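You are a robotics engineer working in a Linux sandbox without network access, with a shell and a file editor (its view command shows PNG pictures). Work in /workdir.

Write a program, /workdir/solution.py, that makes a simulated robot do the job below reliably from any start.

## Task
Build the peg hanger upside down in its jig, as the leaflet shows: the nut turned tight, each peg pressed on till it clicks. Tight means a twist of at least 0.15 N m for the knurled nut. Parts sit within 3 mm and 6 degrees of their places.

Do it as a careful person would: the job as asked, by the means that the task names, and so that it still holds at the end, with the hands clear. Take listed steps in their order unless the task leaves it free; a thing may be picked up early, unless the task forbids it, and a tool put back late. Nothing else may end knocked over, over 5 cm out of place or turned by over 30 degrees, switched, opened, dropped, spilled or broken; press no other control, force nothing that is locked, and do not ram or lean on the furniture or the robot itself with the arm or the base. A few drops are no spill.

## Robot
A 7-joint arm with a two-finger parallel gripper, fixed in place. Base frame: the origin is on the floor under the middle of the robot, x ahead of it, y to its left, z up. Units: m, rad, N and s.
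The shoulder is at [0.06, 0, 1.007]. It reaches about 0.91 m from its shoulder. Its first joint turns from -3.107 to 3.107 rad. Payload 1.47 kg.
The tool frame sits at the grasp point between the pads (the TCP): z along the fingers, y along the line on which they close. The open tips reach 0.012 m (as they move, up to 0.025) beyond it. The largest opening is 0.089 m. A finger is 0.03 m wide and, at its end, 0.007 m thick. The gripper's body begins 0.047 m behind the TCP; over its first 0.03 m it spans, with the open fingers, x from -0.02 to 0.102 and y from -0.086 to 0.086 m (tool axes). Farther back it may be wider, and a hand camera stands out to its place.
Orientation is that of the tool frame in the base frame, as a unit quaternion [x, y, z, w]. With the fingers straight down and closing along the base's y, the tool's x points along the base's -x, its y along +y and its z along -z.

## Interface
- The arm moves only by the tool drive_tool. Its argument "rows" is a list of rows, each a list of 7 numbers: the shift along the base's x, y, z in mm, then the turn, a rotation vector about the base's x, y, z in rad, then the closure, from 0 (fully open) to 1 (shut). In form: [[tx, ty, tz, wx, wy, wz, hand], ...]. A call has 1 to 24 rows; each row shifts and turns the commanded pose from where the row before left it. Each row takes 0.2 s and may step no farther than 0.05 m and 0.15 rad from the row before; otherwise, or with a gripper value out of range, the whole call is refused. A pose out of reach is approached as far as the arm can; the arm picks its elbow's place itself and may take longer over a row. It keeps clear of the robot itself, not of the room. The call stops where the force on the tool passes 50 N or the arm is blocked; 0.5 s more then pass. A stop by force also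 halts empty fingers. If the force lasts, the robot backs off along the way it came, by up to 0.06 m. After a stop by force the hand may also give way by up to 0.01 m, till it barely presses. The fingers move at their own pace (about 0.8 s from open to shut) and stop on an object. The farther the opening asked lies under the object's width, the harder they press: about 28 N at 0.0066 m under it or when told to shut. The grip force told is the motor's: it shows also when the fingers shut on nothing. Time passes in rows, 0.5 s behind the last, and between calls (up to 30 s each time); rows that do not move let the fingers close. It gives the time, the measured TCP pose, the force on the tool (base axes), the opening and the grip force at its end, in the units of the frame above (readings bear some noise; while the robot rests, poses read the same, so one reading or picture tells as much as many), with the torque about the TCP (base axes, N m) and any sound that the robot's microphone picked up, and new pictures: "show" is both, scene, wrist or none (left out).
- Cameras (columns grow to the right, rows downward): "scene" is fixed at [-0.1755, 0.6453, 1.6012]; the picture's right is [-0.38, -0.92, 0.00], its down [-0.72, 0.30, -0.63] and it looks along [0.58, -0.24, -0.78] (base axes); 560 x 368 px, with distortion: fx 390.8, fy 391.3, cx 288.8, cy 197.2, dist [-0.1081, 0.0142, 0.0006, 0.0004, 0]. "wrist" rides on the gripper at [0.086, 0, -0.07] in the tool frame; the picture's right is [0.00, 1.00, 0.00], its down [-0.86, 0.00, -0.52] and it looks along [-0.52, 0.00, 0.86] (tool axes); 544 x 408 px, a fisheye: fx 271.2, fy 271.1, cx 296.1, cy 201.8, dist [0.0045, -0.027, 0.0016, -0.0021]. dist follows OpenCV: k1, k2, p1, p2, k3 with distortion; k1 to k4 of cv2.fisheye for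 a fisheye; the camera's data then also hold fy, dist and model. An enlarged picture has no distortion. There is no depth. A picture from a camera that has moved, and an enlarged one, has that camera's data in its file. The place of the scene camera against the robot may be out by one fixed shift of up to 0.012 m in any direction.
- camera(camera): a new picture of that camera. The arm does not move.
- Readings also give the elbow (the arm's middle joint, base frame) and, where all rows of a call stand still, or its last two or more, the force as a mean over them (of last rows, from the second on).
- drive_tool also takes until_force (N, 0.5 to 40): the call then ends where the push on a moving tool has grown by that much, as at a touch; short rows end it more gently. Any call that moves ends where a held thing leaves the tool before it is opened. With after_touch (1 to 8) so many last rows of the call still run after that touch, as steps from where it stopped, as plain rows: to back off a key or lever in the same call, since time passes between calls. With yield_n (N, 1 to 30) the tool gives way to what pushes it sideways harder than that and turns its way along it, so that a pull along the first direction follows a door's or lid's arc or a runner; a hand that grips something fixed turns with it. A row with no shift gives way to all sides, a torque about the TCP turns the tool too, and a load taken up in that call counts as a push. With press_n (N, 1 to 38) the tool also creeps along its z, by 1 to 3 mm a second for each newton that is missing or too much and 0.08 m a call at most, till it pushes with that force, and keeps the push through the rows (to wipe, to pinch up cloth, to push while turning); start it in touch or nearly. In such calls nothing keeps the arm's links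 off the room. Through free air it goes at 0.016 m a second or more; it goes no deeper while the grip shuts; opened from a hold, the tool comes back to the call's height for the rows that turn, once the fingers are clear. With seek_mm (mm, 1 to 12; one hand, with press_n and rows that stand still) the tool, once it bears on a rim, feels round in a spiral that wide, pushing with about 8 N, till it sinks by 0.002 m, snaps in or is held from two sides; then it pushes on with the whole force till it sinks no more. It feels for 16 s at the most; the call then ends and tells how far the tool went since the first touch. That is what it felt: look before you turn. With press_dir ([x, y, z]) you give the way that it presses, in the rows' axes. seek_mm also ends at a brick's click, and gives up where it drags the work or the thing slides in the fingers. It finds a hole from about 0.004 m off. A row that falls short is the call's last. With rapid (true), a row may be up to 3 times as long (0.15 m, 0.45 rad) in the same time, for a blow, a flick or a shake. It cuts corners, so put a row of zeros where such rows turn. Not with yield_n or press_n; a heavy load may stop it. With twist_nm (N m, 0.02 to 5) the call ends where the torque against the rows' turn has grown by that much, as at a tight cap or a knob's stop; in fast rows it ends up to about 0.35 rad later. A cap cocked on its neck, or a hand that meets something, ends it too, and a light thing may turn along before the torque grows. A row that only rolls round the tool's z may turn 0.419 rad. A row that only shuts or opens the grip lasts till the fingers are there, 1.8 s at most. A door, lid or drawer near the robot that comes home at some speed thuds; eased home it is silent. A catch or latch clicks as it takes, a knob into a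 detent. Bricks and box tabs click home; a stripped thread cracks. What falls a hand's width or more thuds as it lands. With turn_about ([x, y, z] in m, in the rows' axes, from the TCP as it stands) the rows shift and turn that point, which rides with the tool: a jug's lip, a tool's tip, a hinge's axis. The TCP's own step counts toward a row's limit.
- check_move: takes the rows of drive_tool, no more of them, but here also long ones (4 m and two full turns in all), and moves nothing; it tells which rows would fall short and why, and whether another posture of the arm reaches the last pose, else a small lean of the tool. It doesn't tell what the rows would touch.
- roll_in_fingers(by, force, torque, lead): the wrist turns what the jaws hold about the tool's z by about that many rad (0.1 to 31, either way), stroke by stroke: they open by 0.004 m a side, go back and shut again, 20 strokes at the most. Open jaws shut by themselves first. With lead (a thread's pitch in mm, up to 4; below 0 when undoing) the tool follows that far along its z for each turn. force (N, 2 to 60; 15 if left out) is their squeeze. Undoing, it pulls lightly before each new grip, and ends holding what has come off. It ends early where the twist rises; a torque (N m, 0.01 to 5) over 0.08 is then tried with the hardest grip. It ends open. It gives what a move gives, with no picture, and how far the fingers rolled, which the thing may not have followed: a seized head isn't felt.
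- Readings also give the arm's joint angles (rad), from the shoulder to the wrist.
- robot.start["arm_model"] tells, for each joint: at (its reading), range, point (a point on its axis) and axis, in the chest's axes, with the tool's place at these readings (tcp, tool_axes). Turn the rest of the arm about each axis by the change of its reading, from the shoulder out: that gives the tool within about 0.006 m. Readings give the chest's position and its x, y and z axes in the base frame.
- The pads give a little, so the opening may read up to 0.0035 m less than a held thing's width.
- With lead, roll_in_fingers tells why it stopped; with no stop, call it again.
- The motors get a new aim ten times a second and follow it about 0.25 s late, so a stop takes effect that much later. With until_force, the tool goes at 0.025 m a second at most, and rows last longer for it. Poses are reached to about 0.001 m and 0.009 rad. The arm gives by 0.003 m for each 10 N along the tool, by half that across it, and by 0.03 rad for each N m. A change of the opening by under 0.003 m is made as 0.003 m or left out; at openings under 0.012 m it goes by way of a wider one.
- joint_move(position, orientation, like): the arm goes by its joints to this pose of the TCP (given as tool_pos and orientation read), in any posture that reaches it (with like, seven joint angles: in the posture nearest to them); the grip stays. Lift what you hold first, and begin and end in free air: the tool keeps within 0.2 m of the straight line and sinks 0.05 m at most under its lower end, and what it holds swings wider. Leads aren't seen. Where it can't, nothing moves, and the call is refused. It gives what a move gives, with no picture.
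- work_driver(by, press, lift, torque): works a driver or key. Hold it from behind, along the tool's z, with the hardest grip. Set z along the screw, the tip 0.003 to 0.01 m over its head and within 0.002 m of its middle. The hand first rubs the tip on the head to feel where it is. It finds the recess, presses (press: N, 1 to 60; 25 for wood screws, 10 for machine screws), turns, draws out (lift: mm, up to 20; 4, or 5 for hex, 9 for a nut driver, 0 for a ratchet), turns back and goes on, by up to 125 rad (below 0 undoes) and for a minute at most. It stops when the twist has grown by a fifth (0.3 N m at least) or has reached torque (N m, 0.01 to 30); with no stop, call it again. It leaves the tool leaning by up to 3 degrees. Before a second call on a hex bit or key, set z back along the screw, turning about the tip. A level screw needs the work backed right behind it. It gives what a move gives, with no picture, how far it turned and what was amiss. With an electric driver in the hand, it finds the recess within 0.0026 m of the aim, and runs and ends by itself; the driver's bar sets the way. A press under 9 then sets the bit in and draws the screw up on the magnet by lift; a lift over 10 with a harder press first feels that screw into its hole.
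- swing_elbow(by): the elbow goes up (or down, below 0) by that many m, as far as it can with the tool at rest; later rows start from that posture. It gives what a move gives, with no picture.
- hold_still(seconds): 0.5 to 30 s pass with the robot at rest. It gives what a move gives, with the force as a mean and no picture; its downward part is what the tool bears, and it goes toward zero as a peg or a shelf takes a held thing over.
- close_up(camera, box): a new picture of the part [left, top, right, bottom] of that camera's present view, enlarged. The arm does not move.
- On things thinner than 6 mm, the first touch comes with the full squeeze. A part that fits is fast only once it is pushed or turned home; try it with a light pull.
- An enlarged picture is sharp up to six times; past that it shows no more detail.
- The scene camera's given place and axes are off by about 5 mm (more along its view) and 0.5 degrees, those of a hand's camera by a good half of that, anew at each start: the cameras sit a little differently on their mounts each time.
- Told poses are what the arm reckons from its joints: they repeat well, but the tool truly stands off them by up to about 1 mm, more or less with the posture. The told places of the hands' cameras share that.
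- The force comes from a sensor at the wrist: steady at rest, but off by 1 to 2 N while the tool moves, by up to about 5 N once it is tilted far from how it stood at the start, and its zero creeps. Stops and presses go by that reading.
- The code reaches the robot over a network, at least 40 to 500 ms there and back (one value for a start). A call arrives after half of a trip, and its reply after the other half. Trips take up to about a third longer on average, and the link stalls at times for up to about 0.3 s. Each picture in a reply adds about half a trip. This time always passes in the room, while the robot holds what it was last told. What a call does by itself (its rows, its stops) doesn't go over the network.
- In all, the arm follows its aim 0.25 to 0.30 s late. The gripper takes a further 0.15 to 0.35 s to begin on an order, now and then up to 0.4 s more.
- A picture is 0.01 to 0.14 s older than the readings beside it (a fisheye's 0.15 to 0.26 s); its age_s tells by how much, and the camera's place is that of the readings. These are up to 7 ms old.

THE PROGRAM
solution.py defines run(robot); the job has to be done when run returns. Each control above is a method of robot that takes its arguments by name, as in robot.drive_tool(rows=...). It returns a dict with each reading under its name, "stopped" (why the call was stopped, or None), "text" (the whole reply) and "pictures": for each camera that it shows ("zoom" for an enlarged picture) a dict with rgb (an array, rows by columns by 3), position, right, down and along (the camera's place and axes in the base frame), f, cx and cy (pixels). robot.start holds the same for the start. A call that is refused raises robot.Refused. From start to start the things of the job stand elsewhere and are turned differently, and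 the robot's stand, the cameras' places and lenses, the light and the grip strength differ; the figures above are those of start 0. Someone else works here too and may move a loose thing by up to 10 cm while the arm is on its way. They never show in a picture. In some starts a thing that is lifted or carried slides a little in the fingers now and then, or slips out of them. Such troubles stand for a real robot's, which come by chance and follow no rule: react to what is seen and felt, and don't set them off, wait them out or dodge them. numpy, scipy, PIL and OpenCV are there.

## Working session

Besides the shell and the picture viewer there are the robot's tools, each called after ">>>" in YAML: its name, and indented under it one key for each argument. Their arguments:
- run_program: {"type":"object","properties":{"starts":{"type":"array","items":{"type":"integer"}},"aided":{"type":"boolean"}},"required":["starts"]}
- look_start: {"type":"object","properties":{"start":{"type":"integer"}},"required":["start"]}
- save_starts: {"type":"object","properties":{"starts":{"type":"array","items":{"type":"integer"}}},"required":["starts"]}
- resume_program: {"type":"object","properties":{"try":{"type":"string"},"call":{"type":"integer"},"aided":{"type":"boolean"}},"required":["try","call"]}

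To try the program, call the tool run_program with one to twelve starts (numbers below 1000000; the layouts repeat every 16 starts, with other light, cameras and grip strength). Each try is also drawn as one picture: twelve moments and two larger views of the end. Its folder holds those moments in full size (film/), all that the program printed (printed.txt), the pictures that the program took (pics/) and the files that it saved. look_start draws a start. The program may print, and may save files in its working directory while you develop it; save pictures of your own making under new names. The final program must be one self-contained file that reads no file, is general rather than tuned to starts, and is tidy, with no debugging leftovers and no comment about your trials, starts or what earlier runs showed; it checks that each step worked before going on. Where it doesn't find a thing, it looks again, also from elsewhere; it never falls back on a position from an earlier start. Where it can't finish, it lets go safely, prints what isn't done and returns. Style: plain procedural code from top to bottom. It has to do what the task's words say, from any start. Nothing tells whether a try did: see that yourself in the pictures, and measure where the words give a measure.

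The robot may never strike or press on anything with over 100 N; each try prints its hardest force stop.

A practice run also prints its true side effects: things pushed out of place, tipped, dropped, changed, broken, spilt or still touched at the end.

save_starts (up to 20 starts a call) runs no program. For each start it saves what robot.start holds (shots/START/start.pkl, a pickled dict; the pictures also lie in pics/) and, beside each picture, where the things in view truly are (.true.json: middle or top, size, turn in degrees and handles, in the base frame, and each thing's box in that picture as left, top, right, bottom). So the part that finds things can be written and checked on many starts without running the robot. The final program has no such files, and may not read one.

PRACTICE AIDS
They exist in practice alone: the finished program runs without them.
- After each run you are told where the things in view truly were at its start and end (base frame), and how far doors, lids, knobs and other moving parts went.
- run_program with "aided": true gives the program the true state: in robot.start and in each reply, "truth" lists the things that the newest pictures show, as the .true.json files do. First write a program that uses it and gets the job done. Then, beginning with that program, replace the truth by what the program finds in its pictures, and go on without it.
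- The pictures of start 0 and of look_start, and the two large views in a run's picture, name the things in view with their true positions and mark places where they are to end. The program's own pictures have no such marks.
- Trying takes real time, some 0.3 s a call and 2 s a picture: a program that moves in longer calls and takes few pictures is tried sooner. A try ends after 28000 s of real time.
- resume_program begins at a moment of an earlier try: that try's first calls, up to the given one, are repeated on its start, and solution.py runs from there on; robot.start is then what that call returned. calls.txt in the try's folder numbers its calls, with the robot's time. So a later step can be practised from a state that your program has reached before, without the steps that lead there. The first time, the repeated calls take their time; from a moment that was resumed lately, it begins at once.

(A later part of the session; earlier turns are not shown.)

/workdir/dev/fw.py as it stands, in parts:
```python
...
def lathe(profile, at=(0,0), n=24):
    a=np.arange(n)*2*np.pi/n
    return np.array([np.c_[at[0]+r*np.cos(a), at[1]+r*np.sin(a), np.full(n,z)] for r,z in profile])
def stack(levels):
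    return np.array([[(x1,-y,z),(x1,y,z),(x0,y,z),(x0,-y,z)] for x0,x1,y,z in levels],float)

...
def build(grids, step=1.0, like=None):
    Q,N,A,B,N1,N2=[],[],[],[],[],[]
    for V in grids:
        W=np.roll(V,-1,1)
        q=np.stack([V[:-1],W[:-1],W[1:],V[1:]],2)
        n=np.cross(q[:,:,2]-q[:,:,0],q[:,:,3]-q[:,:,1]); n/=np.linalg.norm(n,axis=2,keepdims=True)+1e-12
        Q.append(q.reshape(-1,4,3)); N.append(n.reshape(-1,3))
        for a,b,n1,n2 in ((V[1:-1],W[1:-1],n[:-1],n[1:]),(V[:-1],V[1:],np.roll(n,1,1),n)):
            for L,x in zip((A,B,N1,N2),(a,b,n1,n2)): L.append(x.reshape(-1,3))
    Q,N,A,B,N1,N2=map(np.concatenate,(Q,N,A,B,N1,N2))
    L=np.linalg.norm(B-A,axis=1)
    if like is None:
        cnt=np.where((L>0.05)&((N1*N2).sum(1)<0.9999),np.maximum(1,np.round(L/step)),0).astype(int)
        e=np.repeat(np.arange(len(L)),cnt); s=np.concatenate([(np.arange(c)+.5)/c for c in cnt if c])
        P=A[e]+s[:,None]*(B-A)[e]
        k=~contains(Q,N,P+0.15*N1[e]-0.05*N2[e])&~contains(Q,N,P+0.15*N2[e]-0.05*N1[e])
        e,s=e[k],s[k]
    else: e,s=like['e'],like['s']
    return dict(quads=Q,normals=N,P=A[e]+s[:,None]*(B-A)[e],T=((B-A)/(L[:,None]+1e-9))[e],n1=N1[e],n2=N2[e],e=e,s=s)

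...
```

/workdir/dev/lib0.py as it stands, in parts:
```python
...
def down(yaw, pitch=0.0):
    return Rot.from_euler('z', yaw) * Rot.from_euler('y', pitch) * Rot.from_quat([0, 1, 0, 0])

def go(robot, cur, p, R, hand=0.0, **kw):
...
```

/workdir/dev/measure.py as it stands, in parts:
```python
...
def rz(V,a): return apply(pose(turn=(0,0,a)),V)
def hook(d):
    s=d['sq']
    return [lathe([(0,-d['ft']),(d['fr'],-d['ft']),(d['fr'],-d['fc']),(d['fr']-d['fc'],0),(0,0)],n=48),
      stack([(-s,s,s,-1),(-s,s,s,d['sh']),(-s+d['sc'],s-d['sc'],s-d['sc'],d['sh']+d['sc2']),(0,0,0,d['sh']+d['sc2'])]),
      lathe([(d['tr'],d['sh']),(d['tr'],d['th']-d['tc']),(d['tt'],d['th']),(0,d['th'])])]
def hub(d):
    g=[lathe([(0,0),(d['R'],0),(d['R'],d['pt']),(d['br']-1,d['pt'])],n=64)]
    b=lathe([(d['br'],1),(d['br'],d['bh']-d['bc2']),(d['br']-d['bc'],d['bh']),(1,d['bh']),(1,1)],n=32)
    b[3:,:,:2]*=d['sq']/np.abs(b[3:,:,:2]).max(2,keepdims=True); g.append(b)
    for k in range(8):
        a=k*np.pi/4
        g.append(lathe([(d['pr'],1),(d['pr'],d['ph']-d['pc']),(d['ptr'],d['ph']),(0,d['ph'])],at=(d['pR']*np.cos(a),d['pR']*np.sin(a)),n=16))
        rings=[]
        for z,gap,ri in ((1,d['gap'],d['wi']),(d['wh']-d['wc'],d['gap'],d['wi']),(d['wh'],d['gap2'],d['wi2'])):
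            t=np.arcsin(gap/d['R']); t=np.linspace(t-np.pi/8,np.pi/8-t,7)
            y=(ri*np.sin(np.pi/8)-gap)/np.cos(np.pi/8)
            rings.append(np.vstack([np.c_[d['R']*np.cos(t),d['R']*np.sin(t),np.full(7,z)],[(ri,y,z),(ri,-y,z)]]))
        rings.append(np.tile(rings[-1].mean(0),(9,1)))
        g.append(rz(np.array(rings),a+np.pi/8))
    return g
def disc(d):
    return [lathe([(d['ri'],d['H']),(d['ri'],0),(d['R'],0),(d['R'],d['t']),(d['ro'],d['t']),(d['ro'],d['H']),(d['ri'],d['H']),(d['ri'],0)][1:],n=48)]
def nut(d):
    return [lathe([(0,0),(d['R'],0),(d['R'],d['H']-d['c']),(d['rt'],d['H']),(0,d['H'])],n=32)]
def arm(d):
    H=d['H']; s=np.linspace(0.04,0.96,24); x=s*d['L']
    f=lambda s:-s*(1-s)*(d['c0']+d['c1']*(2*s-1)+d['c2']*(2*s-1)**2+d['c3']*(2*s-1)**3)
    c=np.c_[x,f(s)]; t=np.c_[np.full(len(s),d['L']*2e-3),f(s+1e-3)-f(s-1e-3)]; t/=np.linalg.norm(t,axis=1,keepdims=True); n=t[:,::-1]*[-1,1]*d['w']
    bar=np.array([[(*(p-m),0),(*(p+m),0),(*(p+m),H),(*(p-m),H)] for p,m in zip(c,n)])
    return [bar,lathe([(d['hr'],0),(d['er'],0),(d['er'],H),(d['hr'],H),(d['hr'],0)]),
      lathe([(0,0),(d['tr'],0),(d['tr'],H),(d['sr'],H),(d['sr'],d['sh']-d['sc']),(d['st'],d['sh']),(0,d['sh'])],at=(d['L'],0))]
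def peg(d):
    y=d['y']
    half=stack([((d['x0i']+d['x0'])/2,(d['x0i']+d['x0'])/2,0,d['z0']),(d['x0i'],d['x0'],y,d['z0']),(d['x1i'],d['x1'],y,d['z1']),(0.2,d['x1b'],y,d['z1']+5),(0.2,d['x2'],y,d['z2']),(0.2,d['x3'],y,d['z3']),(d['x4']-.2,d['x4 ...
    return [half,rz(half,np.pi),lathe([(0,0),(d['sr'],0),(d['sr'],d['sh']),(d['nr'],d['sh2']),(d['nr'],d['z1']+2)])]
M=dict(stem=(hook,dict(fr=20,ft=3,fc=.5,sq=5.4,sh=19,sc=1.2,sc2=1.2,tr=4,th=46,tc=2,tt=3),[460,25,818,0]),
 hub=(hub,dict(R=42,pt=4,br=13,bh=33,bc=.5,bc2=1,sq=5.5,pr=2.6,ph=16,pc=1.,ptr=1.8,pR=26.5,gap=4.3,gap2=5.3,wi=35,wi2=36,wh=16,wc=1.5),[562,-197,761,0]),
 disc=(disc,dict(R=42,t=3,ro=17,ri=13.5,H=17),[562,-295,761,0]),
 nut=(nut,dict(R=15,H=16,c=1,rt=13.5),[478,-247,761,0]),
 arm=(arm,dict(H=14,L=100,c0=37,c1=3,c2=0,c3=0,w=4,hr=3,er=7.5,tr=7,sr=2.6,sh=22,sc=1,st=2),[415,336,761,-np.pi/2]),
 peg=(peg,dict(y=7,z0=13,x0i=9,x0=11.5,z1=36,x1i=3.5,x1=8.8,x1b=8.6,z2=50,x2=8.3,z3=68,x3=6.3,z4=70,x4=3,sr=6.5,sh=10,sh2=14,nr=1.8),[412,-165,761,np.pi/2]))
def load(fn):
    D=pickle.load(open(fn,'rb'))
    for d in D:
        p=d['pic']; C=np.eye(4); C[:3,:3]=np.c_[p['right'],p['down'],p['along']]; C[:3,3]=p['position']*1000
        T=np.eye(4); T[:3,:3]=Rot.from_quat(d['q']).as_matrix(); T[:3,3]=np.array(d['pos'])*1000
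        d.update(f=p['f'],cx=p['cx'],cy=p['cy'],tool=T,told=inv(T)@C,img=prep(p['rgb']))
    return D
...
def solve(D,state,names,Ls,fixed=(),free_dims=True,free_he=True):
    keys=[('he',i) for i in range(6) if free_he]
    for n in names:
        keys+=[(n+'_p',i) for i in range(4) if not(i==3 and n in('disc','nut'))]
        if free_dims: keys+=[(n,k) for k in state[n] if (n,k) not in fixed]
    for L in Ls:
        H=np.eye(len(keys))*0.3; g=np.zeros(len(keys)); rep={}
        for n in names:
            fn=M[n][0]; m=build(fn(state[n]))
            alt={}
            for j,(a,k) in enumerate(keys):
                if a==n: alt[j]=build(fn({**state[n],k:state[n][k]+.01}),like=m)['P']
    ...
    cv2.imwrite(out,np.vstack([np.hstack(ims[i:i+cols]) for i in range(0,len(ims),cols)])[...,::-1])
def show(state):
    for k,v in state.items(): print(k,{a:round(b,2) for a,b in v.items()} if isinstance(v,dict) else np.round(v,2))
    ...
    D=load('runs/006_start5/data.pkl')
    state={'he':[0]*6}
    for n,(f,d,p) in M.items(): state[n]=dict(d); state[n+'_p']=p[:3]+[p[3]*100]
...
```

View /workdir/pics/a.png

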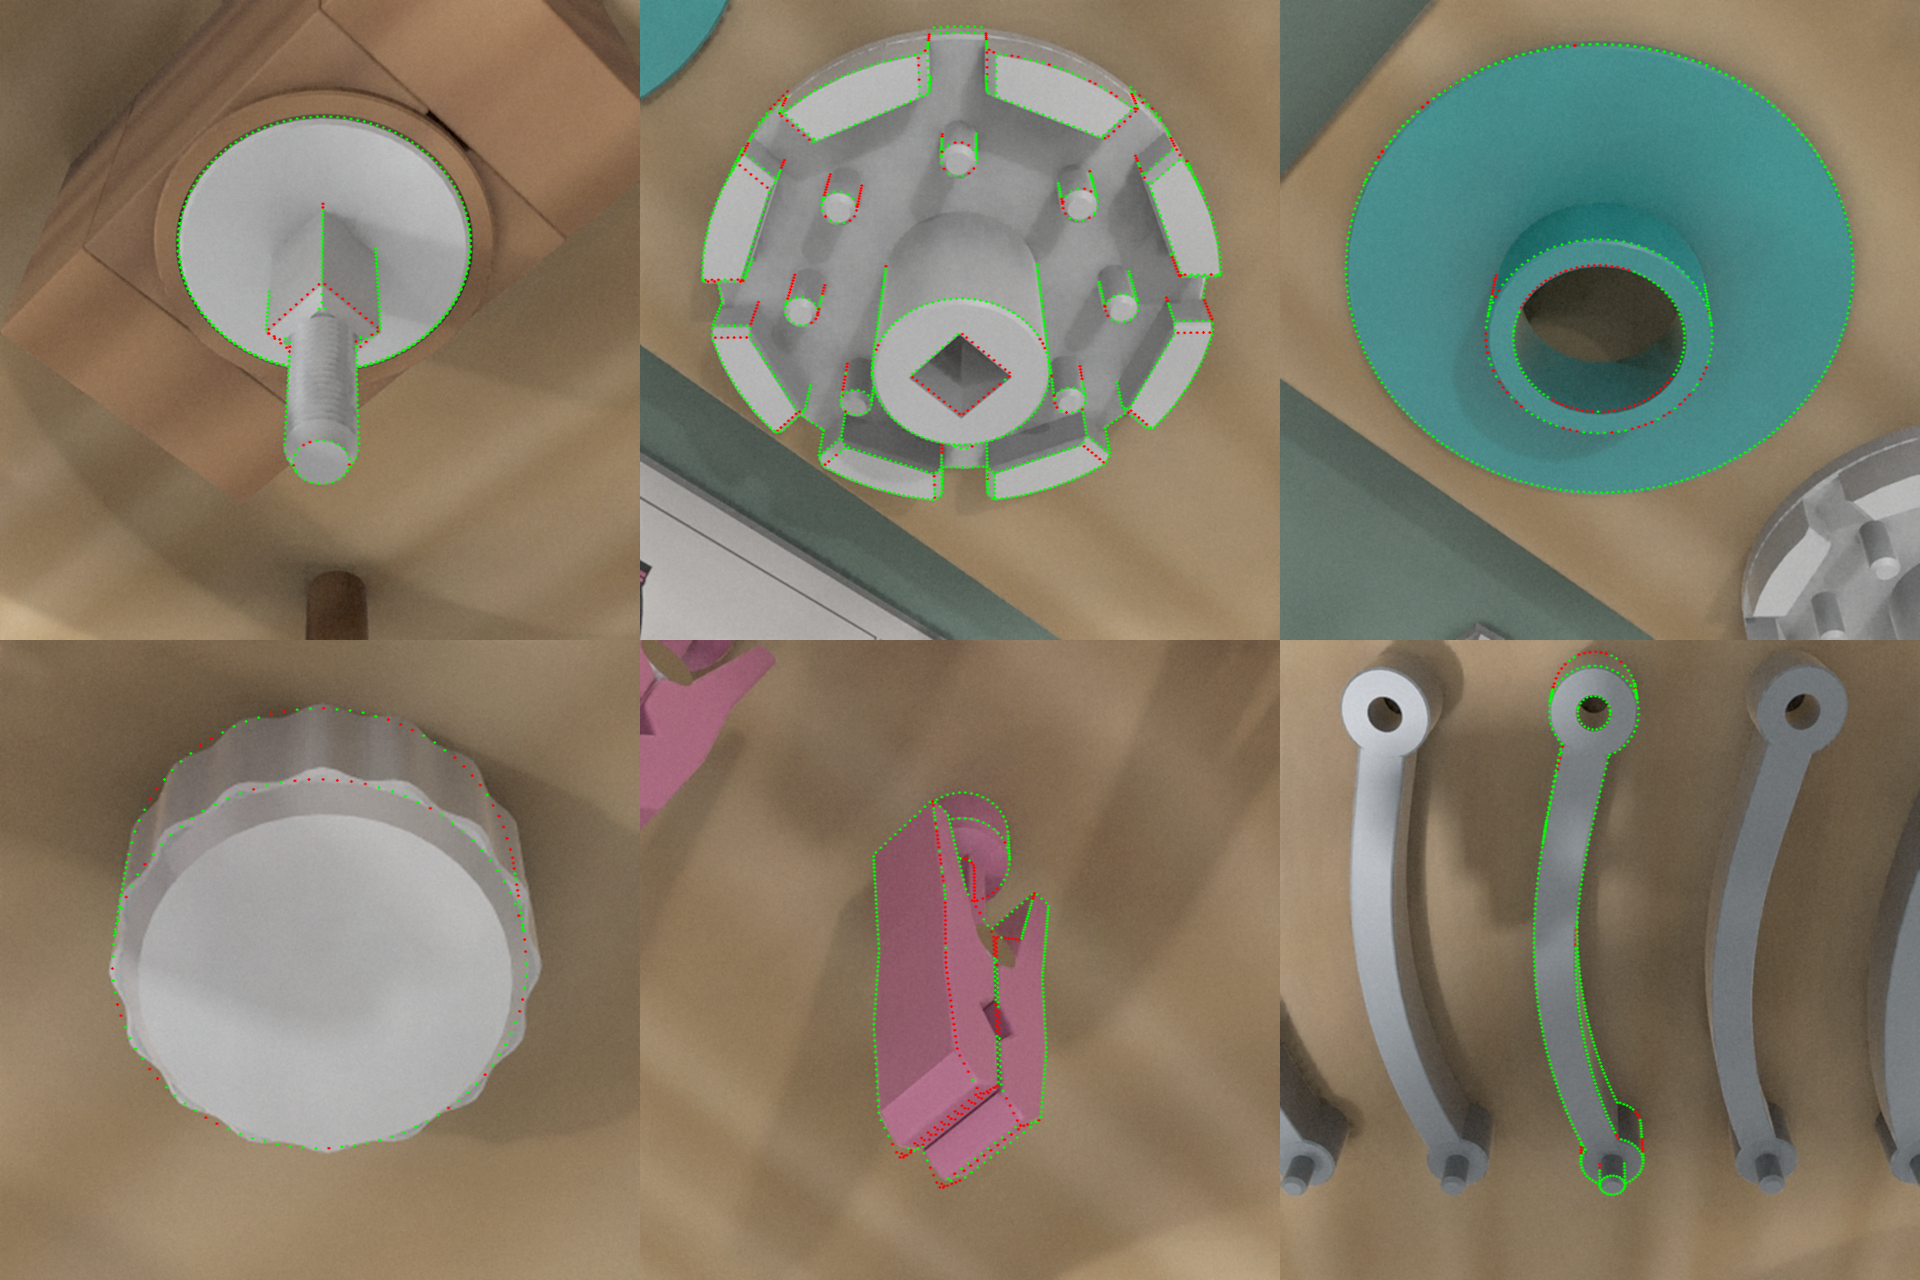

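```bash
cd /workdir; python3 - <<'EOF'
s=open('dev/fw.py').read()
s=s.replace("""    for V in grids:
        W=np.roll""","""    for V in grids:
        if np.allclose(V[0],V[-1]): V=np.concatenate([V,V[1:2]]); closed=True
        else: V=np.concatenate([V[:1].mean(1,keepdims=True)+0*V[:1],V,V[-1:].mean(1,keepdims=True)+0*V[:1]]); closed=False
        W=np.roll""")
s=s.replace("Q.append(q.reshape(-1,4,3)); N.append(n.reshape(-1,3))","Q.append(q[int(closed):].reshape(-1,4,3)); N.append(n[int(closed):].reshape(-1,3))")
open('dev/fw.py','w').write(s)
s=open('dev/measure.py').read()
a=s.index('def hook'); b=s.index('def load')
s=s[:a]+'''def hook(d):
    s=d['sq']
    return [lathe([(d['fr'],-d['ft']),(d['fr'],0)],n=48),
      stack([(-s,s,s,-1),(-s,s,s,d['sh']),(-s+d['sc'],s-d['sc'],s-d['sc'],d['sh']+d['sc2'])]),
      lathe([(d['tr'],d['sh']),(d['tr'],d['th']-d['tc']),(d['tt'],d['th'])])]
def hub(d):
    g=[lathe([(d['br']-1,0),(d['R'],0),(d['R'],d['pt']),(d['br']-1,d['pt']),(d['br']-1,0)],n=64)]
    b=lathe([(1,0.1),(d['br'],0.1),(d['br'],d['bh']),(1,d['bh']),(1,0.1)],n=32)
    b[[0,3,4],:,:2]*=d['sq']/np.abs(b[[0,3,4],:,:2]).max(2,keepdims=True); g.append(b)
    for k in range(8):
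        a=k*np.pi/4
        g.append(lathe([(d['pr'],1),(d['pr'],d['ph']-d['pc']),(d['ptr'],d['ph'])],at=(d['pR']*np.cos(a),d['pR']*np.sin(a)),n=16))
        rings=[]
        for z,gap,ri in ((1,d['gap'],d['wi']),(d['wh']-d['wc'],d['gap'],d['wi']),(d['wh'],d['gap2'],d['wi2'])):
            t=np.arcsin(gap/d['R']); t=np.linspace(t-np.pi/8,np.pi/8-t,7)
            y=(ri*np.sin(np.pi/8)-gap)/np.cos(np.pi/8)
            rings.append(np.vstack([np.c_[d['R']*np.cos(t),d['R']*np.sin(t),np.full(7,z)],[(ri,y,z),(ri,-y,z)]]))
        g.append(rz(np.array(rings),a+np.pi/8))
    return g
def disc(d):
    return [lathe([(d['ri'],0),(d['R'],0),(d['R'],d['t']),(d['ro'],d['t']),(d['ro'],d['H']),(d['ri'],d['H']),(d['ri'],0)],n=48)]
def nut(d):
    f=lathe([(1,0),(1,d['fh'])],n=32); f[:,::2,:2]*=d['R']; f[:,1::2,:2]*=d['R2']
    return [f,lathe([(d['rb'],1),(d['rb'],d['H']-d['c']),(d['rt'],d['H'])],n=32)]
def arm(d):
    H=d['H']; s=np.linspace(0.04,0.96,24); x=s*d['L']
    f=lambda s:-s*(1-s)*(d['c0']+d['c1']*(2*s-1)+d['c2']*(2*s-1)**2+d['c3']*(2*s-1)**3)
    c=np.c_[x,f(s)]; t=np.c_[np.full(len(s),d['L']*2e-3),f(s+1e-3)-f(s-1e-3)]; t/=np.linalg.norm(t,axis=1,keepdims=True); n=t[:,::-1]*[-1,1]*d['w']
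    bar=np.array([[(*(p-m),0),(*(p+m),0),(*(p+m),H),(*(p-m),H)] for p,m in zip(c,n)])
    return [bar,lathe([(d['hr'],0),(d['er'],0),(d['er'],d['eh']),(d['hr'],d['eh']),(d['hr'],0)]),
      lathe([(d['tr'],0),(d['tr'],d['th']),(d['sr'],d['th']),(d['sr'],d['sh']-d['sc']),(d['st'],d['sh'])],at=(d['L'],0))]
def peg(d):
    y=d['y']
    half=stack([(d['x0i'],d['x0'],y,d['z0']),(d['x1i'],d['x1'],y,d['z1']),(0.2,d['x1'],y,d['z1']+.5),(0.2,d['x2'],y,d['z2']),(0.2,d['x3'],y,d['z3']),(d['x4']-.05,d['x4']+.05,y,d['z4'])])
    return [half,rz(half,np.pi),lathe([(d['sr'],0),(d['sr'],d['sh']),(d['nr'],d['sh2']),(d['nr'],d['z1'])])]
M=dict(stem=(hook,dict(fr=20,ft=1,sq=5,sh=20,sc=1.5,sc2=2,tr=4,th=45,tc=2,tt=3),[460,25,818.5,0]),
 hub=(hub,dict(R=42,pt=4,br=13,bh=32.5,sq=5.4,pr=2.6,ph=15,pc=1.5,ptr=1.8,pR=26,gap=4.3,gap2=5.5,wi=34.4,wi2=35,wh=13,wc=1.7),[562,-197,760.5,0]),
 disc=(disc,dict(R=42,t=3,ro=17.5,ri=13.3,H=17),[562,-295,760.5,0]),
 nut=(nut,dict(R=16,R2=15.2,fh=13,H=16,c=1.5,rb=15,rt=13.5),[478,-247,760.5,0]),
 arm=(arm,dict(H=13.5,eh=13.5,th=13.5,L=99.2,c0=38.7,c1=4,c2=-4,c3=5,w=4,hr=2.9,er=7.5,tr=7,sr=2.7,sh=22,sc=1,st=2),[413,335.3,760.5,-1.538]),
 peg=(peg,dict(y=6,z0=14,x0i=9,x0=11.5,z1=36,x1i=3.5,x1=8.8,z2=53,x2=8.,z3=67,x3=6.1,z4=70,x4=3,sr=6.8,sh=9,sh2=12,nr=1.8),[412,-165,760.5,np.pi/2]))
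'''+s[b:]
s=s.replace("n in('disc','nut')","n in('disc',)")
a=s.index("    state={'he'"); b=s.index("    show(state)")
s=s[:a]+'''    state={'he':[-2.49,1.07,5.27,0.29,-0.64,0.43]}
    for n,(f,d,p) in M.items(): state[n]=dict(d); state[n+'_p']=p[:3]+[p[3]*100]
    solve(D,state,list(M),[1,1,1],free_dims=False)
    solve(D,state,list(M),[1,1,.7,.7,.7,.5,.5,.5,.4,.4],fixed=[('stem','ft'),('peg','z1')])
'''+s[b:]
open('dev/measure.py','w').write(s)
EOF
time python3 dev/measure.py
```

```text
{'stem': [0.09, 0.11, 0.09, 0.11, 0.09, 0.13, 0.18, 0.12], 'hub': [0.13, 0.11, 0.13, 0.17, 0.16, 0.26, 0.15], 'disc': [0.16, 0.2, 0.14, 0.2], 'nut': [0.43, 0.43, 0.4, 0.41], 'arm': [0.07, 0.1, 0.08, 0.1, 0.14, 0.11, 0.26], 'peg': [0.25, 0.22, 0.13, 0.13, 0.13]}
{'stem': [0.05, 0.12, 0.08, 0.11, 0.09, 0.08, 0.12, 0.04], 'hub': [0.15, 0.06, 0.07, 0.1, 0.1, 0.28, 0.07], 'disc': [0.15, 0.15, 0.1, 0.1], 'nut': [0.06, 0.05, 0.1, 0.06], 'arm': [0.06, 0.08, 0.09, 0.07, 0.14, 0.07, 0.31], 'peg': [0.08, 0.11, 0.12, 0.09, 0.09]}
he [-2.56  1.03  4.8   0.27 -0.59  0.42]
stem {'fr': 20.13, 'ft': 1, 'sq': 5.03, 'sh': 20.08, 'sc': 1.55, 'sc2': 1.51, 'tr': 4.04, 'th': 44.77, 'tc': 2.45, 'tt': 3.01}
stem_p [4.5989e+02 2.5210e+01 8.1916e+02 1.3000e-01]
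hub {'R': 42.12, 'pt': 3.22, 'br': 13.1, 'bh': 32.55, 'sq': 5.25, 'pr': 2.77, 'ph': 15.15, 'pc': 1.23, 'ptr': 1.92, 'pR': 26.07, 'gap': 4.25, 'gap2': 5.54, 'wi': 34.43, 'wi2': 34.87, 'wh': 12.89, 'wc': 1.69}
hub_p [ 5.6188e+02 -1.9673e+02  7.6088e+02  5.0000e-02]
disc {'R': 41.98, 't': 0.67, 'ro': 17.55, 'ri': 13.25, 'H': 15.13}
disc_p [ 562.1  -294.91  762.72    0.  ]
nut {'R': 16.52, 'R2': 15.76, 'fh': 12.6, 'H': 15.58, 'c': 2.52, 'rb': 15.87, 'rt': 14.08}
nut_p [ 4.7799e+02 -2.4697e+02  7.6076e+02  4.0000e-02]
arm {'H': 13.22, 'eh': 13.19, 'th': 12.89, 'L': 99.22, 'c0': 38.72, 'c1': 4.04, 'c2': -4.74, 'c3': 5.31, 'w': 4.05, 'hr': 2.77, 'er': 7.57, 'tr': 7.1, 'sr': 2.79, 'sh': 21.73, 'sc': 1.14, 'st': 1.97}
arm_p [ 412.97  335.27  761.24 -153.82]
peg {'y': 5.81, 'z0': 14.64, 'x0i': 8.53, 'x0': 11.4, 'z1': 36, 'x1i': 4.08, 'x1': 8.66, 'z2': 52.71, 'x2': 8.07, 'z3': 67.53, 'x3': 6.23, 'z4': 70.5, 'x4': 3.31, 'sr': 6.77, 'sh': 8.46, 'sh2': 10.96, 'nr': 1.73}
peg_p [ 411.87 -165.    760.32  156.59]
real	0m8.168s
user	0m13.822s
sys	0m1.664s
```

View /workdir/pics/a.png

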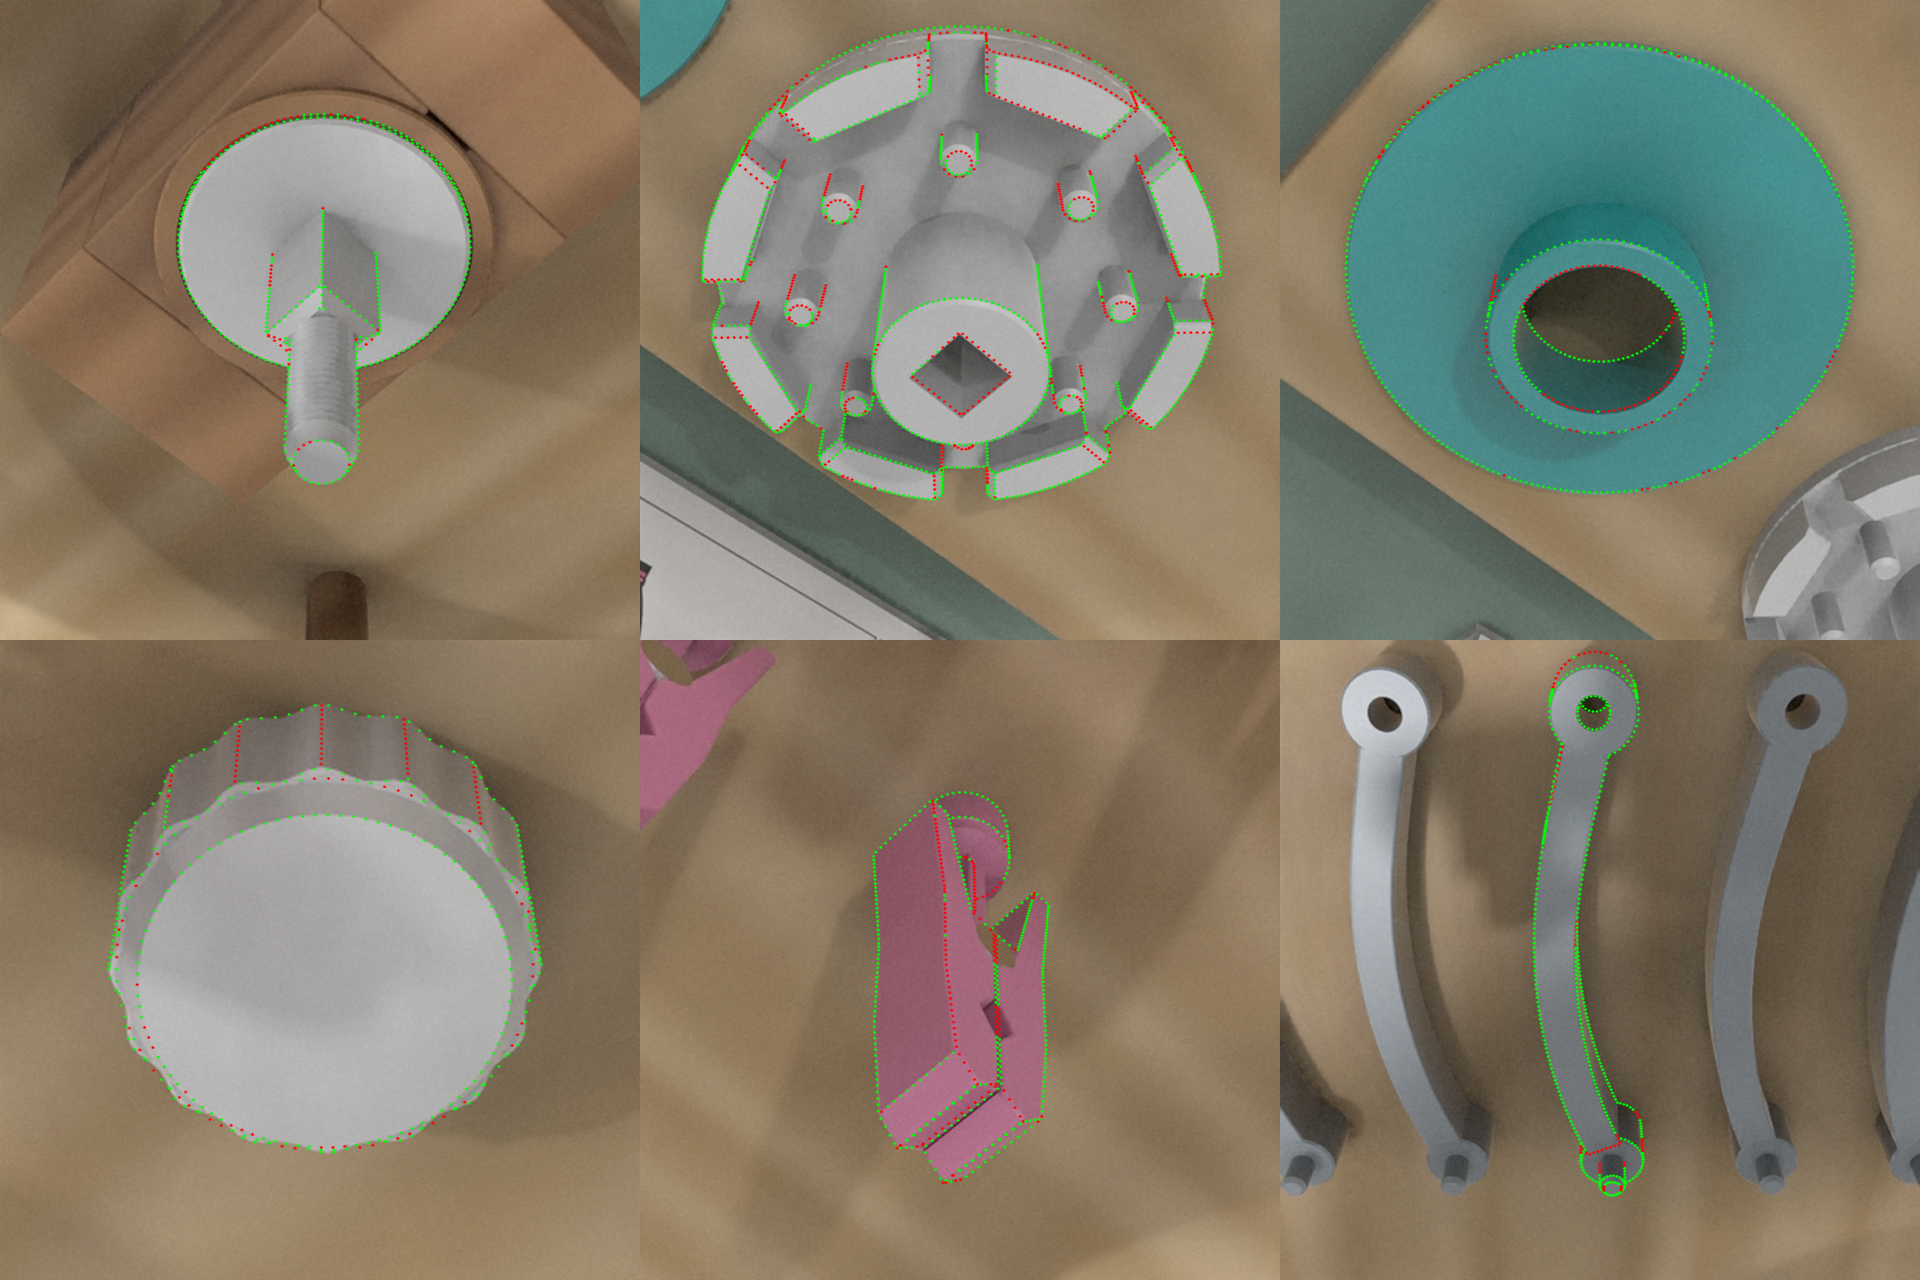

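```bash
cd /workdir; cat dev/lib0.py - > solution.py <<'EOF'

def run(robot):
    cur = robot.start
    cur = go(robot, cur, [0.46, 0.025, 1.05], down(-1.57))
    cur = go(robot, cur, [0.50, -0.15, 0.95], down(-1.57))
    p0 = np.array(cur['tool_pos']); cmd = np.zeros(3)
    for ax in range(3):
        for s in [0.4]*6 + [-0.4]*6:
            d = np.eye(3)[ax]*s; cmd += d
            c = robot.drive_tool(rows=[[*d,0,0,0,0]])
            print(np.round(cmd,1), np.round((np.array(c['tool_pos'])-p0)*1000-cmd,1), c['orientation'], c['joint angles'])
    for s in [-2]*10:
        d = np.eye(3)[2]*s; cmd += d
        c = robot.drive_tool(rows=[[*d,0,0,0,0]])
        print(np.round(cmd,1), np.round((np.array(c['tool_pos'])-p0)*1000-cmd,1), c['orientation'], c['joint angles'])
    cur = c
    for h in (0.3,0.5,0.6,0.7,0.8,0.9,1.0):
        cur = robot.drive_tool(rows=[[0,0,0,0,0,0,h]])
        print(h, cur['grip_width'], cur['grasp_force'], cur['time_s'])
    for h in (0.9,0.7,0.5):
        cur = go(robot, cur, [0.48, -0.17, 0.90], down(-3.14), hand=h)
        cur = go(robot, cur, [0.48, -0.17, 0.795], down(-3.14), hand=h)
        cur = robot.drive_tool(rows=[[0,0,-1,0,0,0,h]]*24, until_force=3)
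        print(cur['text'])
        cur = robot.drive_tool(rows=[[0,0,0,0,0,0,h]]*3)
        print(cur['tool_pos'], cur['ft_force'])
        for i in range(3):
            cur = robot.drive_tool(rows=[[0,0,0.7,0,0,0,h]]+[[0,0,0,0,0,0,h]]*2)
            print(cur['tool_pos'], cur['ft_force'])
    cur = go(robot, cur, [0.48, -0.17, 0.95], down(-3.14), hand=0.9)
    robot.camera(camera='wrist')
    cur = go(robot, cur, [0.48, -0.17, 0.95], down(-3.14), hand=0.65)
    robot.camera(camera='wrist')
    cur = go(robot, cur, [0.40, 0.3, 0.95], down(-1.57), hand=0.65)
    for r in (0.70,0.715,0.725,0.74,0.77):
        p = np.array([0.06+r*0.6, r*0.8, 0.787]); d=(p-cur['tool_pos'])*1000
        c = robot.check_move(rows=[[*d,0,0,0,0.65]]); print(r, c['text'], [k for k in c])
    print(cur.keys())
EOF
```

```text
(no output)
```

>>> run_program:
  starts: [5,6]
  aided: true

```text
start 5: the program ran to its end; ended at 102 s after 86 calls; force stops 0; side effects: none; picture: runs/007_start5/film.png
truly, at the start (base frame, m): slotted hub middle [0.562, -0.197, 0.777], turned -90.0 degrees; curved hanger arm middle [0.589, 0.286, 0.772], turned -103.0 degrees; curved hanger arm middle [0.554, 0.286, 0.772], turned -103.0 degrees; curved hanger arm middle [0.519, 0.286, 0.772], turned -103.0 degrees; curved hanger arm middle [0.484, 0.286, 0.772], turned -103.0 degrees; curved hanger arm middle [0.449, 0.286, 0.772], turned -103.0 degrees; curved hanger arm middle [0.414, 0.286, 0.772], turned -103.0 degrees; curved hanger arm middle [0.379, 0.286, 0.772], turned -103.0 degrees; curved hanger arm middle [0.344, 0.286, 0.772], turned -103.0 degrees; clamp disc middle [0.562, -0.295, 0.769], turned -90.0 degrees; clothes peg middle [0.412, -0.165, 0.796],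 turned -90.0 degrees; clothes peg middle [0.412, -0.215, 0.796], turned -90.0 degrees; clothes peg middle [0.412, -0.265, 0.796], turned -90.0 degrees; clothes peg middle [0.412, -0.315, 0.796], turned -90.0 degrees; clothes peg middle [0.342, -0.165, 0.796], turned -90.0 degrees; clothes peg middle [0.342, -0.215, 0.796], turned -90.0 degrees
truly, at the end (base frame, m): slotted hub middle [0.562, -0.197, 0.777], turned -90.0 degrees; curved hanger arm middle [0.589, 0.286, 0.772], turned -103.0 degrees; curved hanger arm middle [0.554, 0.286, 0.772], turned -103.0 degrees; curved hanger arm middle [0.519, 0.286, 0.772], turned -103.0 degrees; curved hanger arm middle [0.484, 0.286, 0.772], turned -103.0 degrees; curved hanger arm middle [0.449, 0.286, 0.772], turned -103.0 degrees; curved hanger arm middle [0.414, 0.286, 0.772], turned -103.0 degrees; curved hanger arm middle [0.379, 0.286, 0.772], turned -103.0 degrees; curved hanger arm middle [0.344, 0.286, 0.772], turned -103.0 degrees; clamp disc middle [0.562, -0.295, 0.769], turned -90.0 degrees; clothes peg middle [0.412, -0.165, 0.796], turned -90.0 degrees; clothes peg middle [0.412, -0.215, 0.796], turned -90.0 degrees; clothes peg middle [0.412, -0.265, 0.796], turned -90.0 degrees; clothes peg middle [0.412, -0.315, 0.796], turned -90.0 degrees; clothes peg middle [0.342, -0.165, 0.796], turned -90.0 degrees; clothes peg middle [0.342, -0.215, 0.796], turned -90.0 degrees
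0.1, 0.0, 0.1]
torque: [0.01, 0.03, 0.01]
grip_width: 0.0267
grasp_force: 0.0
joint angles: [0.204, 0.307, -0.578, 2.299, 0.295, 0.602, -0.597]
elbow: [0.1942, -0.002, 1.2729]
joints allow a turn about the tool's z of: [4.189, -2.618]
chest position: [0.0001, 0.0001, 1.0071]
chest axes: [[1.0, 0.0, 0.0], [0.0, 1.0, 0.0], [0.0, 0.0, 1.0]]
stopped in row 11: the force on the tool changed by as much as was asked; the commanded pose now lies on the row's line, as far along as the tool got
[0.4802, -0.17, 0.7863] [-0.2, 0.2, 0.3]
[0.4804, -0.1699, 0.7873] [0.0, 0.0, 0.1]
[0.4804, -0.1699, 0.7873] [0.2, 0.1, -0.3]
[0.4802, -0.1699, 0.7882] [0.0, -0.1, -0.2]
time_s: 88.5
tool_pos: [0.4807, -0.1705, 0.7859]
orientation: [1.0, 0.0, -0.003, -0.002]
ft_force: [0.1, -0.4, 0.3]
torque: [0.01, 0.02, 0.01]
grip_width: 0.0439
grasp_force: 0.1
joint angles: [0.187, 0.311, -0.564, 2.292, 0.291, 0.611, -0.595]
elbow: [0.195, -0.0029, 1.2719]
joints allow a turn about the tool's z of: [4.189, -2.618]
chest position: [0.0001, 0.0001, 1.0071]
chest axes: [[1.0, 0.0, 0.0], [0.0, 1.0, 0.0], [0.0, 0.0, 1.0]]
stopped in row 12: the force on the tool changed by as much as was asked; the commanded pose now lies on the row's line, as far along as the tool got
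[0.4808, -0.1704, 0.7861] [0.0, -0.2, 0.6]
[0.4798, -0.1699, 0.7869] [0.1, -0.1, 0.1]
[0.4799, -0.1699, 0.7869] [0.0, -0.1, 0.1]
[0.4801, -0.1699, 0.7879] [-0.1, -0.1, -0.1]
0.7 every row is in reach ['stopped', 'text', 'every row is in reach', 'truth', 'pictures']
0.715 every row is in reach ['stopped', 'text', 'every row is in reach', 'truth', 'pictures']
0.725 every row is in reach ['stopped', 'text', 'every row is in reach', 'truth', 'pictures']
0.74 would fall short: row 1 (row 1: the arm is stretched; short by 0.019 m and 0.0 rad; no clear posture reaches the last pose from here; it does with the tool turned by [0.524, 0.0, 0.0] rad about the base axes) ['stopped', 'text', 'would fall short', 'truth', 'pictures']
0.77 would fall short: row 1 (row 1: the arm is stretched; short by 0.055 m and 0.0 rad; no clear posture reaches the last pose from here; it does with the tool turned by [0.367, -0.367, 0.0] rad about the base axes) ['stopped', 'text', 'would fall short', 'truth', 'pictures']
dict_keys(['stopped', 'text', 'time_s', 'tool_pos', 'orientation', 'ft_force', 'torque', 'grip_width', 'grasp_force', 'joint angles', 'elbow', "joints allow a turn about the tool's z of", 'chest position', 'chest axes', 'truth', 'pictures'])

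start 6: the program ran to its end; ended at 93 s after 86 calls; force stops 0; side effects: none; picture: runs/007_start6/film.png
truly, at the start (base frame, m): slotted hub middle [0.562, -0.197, 0.777], turned -90.0 degrees; curved hanger arm middle [0.589, 0.286, 0.772], turned -103.0 degrees; curved hanger arm middle [0.554, 0.286, 0.772], turned -103.0 degrees; curved hanger arm middle [0.519, 0.286, 0.772], turned -103.0 degrees; curved hanger arm middle [0.484, 0.286, 0.772], turned -103.0 degrees; curved hanger arm middle [0.449, 0.286, 0.772], turned -103.0 degrees; curved hanger arm middle [0.414, 0.286, 0.772], turned -103.0 degrees; curved hanger arm middle [0.379, 0.286, 0.772], turned -103.0 degrees; curved hanger arm middle [0.344, 0.286, 0.772], turned -103.0 degrees; clamp disc middle [0.562, -0.295, 0.769], turned -90.0 degrees; clothes peg middle [0.412, -0.165, 0.796], turned -90.0 degrees; clothes peg middle [0.412, -0.215, 0.796], turned -90.0 degrees; clothes peg middle [0.412, -0.265, 0.796], turned -90.0 degrees; clothes peg middle [0.412, -0.315, 0.796], turned -90.0 degrees; clothes peg middle [0.342, -0.165, 0.796], turned -90.0 degrees; clothes peg middle [0.342, -0.215, 0.796], turned -90.0 degrees
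truly, at the end (base frame, m): slotted hub middle [0.562, -0.197, 0.777], turned -90.0 degrees; curved hanger arm middle [0.589, 0.286, 0.772], turned -103.0 degrees; curved hanger arm middle [0.554, 0.286, 0.772], turned -103.0 degrees; curved hanger arm middle [0.519, 0.286, 0.772], turned -103.0 degrees; curved hanger arm middle [0.484, 0.286, 0.772], turned -103.0 degrees; curved hanger arm middle [0.449, 0.286, 0.772], turned -103.0 degrees; curved hanger arm middle [0.414, 0.286, 0.772], turned -103.0 degrees; curved hanger arm middle [0.379, 0.286, 0.772], turned -103.0 degrees; curved hanger arm middle [0.344, 0.286, 0.772], turned -103.0 degrees; clamp disc middle [0.562, -0.295, 0.769], turned -90.0 degrees; clothes peg middle [0.412, -0.165, 0.796], turned -90.0 degrees; clothes peg middle [0.412, -0.215, 0.796], turned -90.0 degrees; clothes peg middle [0.412, -0.265, 0.796], turned -90.0 degrees; clothes peg middle [0.412, -0.315, 0.796], turned -90.0 degrees; clothes peg middle [0.342, -0.165, 0.796], turned -90.0 degrees; clothes peg middle [0.342, -0.215, 0.796], turned -90.0 degrees
bow: [0.313, 0.1512, 0.9679]
joints allow a turn about the tool's z of: [0.0, -6.283]
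chest position: [-0.0001, 0.0001, 1.0069]
chest axes: [[1.0, 0.0, 0.0], [0.0, 1.0, 0.0], [0.0, 0.0, 1.0]]
[0.4282, -0.0332, 1.0387] [-0.3, -0.1, 0.0]
[0.4282, -0.0331, 1.0387] [-0.3, 0.0, 0.1]
[0.4283, -0.033, 1.0401] [-0.5, 0.1, 0.1]
[0.4283, -0.033, 1.041] [-0.4, -0.1, -0.1]
time_s: 83.5
tool_pos: [0.4281, -0.033, 1.0385]
orientation: [0.601, 0.799, -0.001, -0.002]
ft_force: [-0.4, 0.0, 0.0]
torque: [0.0, -0.06, 0.0]
grip_width: 0.0449
grasp_force: 0.0
joint angles: [-2.525, -1.864, 0.447, 2.007, 1.319, 2.704, 3.065]
elbow: [0.3128, 0.1509, 0.968]
joints allow a turn about the tool's z of: [0.0, -6.283]
chest position: [-0.0001, 0.0001, 1.0069]
chest axes: [[1.0, 0.0, 0.0], [0.0, 1.0, 0.0], [0.0, 0.0, 1.0]]
[0.4281, -0.033, 1.0385] [-0.4, 0.1, 0.0]
[0.4281, -0.033, 1.0385] [-0.4, -0.1, 0.0]
[0.4282, -0.033, 1.0395] [-0.4, -0.1, 0.2]
[0.4281, -0.033, 1.0407] [-0.3, -0.2, 0.1]
0.7 would fall short: row 1 (row 1: the arm would meet the robot's body; short by 0.647 m and 0.0 rad; another posture of the arm reaches the last pose) ['stopped', 'text', 'would fall short', 'truth', 'pictures']
0.715 would fall short: row 1 (row 1: the arm would meet the robot's body; short by 0.659 m and 0.0 rad; another posture of the arm reaches the last pose) ['stopped', 'text', 'would fall short', 'truth', 'pictures']
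0.725 would fall short: row 1 (row 1: the arm would meet the robot's body; short by 0.667 m and 0.0 rad; another posture of the arm reaches the last pose) ['stopped', 'text', 'would fall short', 'truth', 'pictures']
0.74 would fall short: row 1 (row 1: the arm would meet the robot's body; short by 0.679 m and 0.0 rad; no clear posture reaches the last pose from here; it does with the tool turned by [0.227, -0.122, 0.0] rad about the base axes) ['stopped', 'text', 'would fall short', 'truth', 'pictures']
0.77 would fall short: row 1 (row 1: the arm would meet the robot's body; short by 0.703 m and 0.0 rad; no clear posture reaches the last pose from here; it does with the tool turned by [0.454, -0.244, 0.0] rad about the base axes) ['stopped', 'text', 'would fall short', 'truth', 'pictures']
dict_keys(['stopped', 'text', 'time_s', 'tool_pos', 'orientation', 'ft_force', 'torque', 'grip_width', 'grasp_force', 'joint angles', 'elbow', 'out of reach, approached as far as the arm can', "joints allow a turn about the tool's z of", 'chest position', 'chest axes', 'truth', 'pictures'])
```

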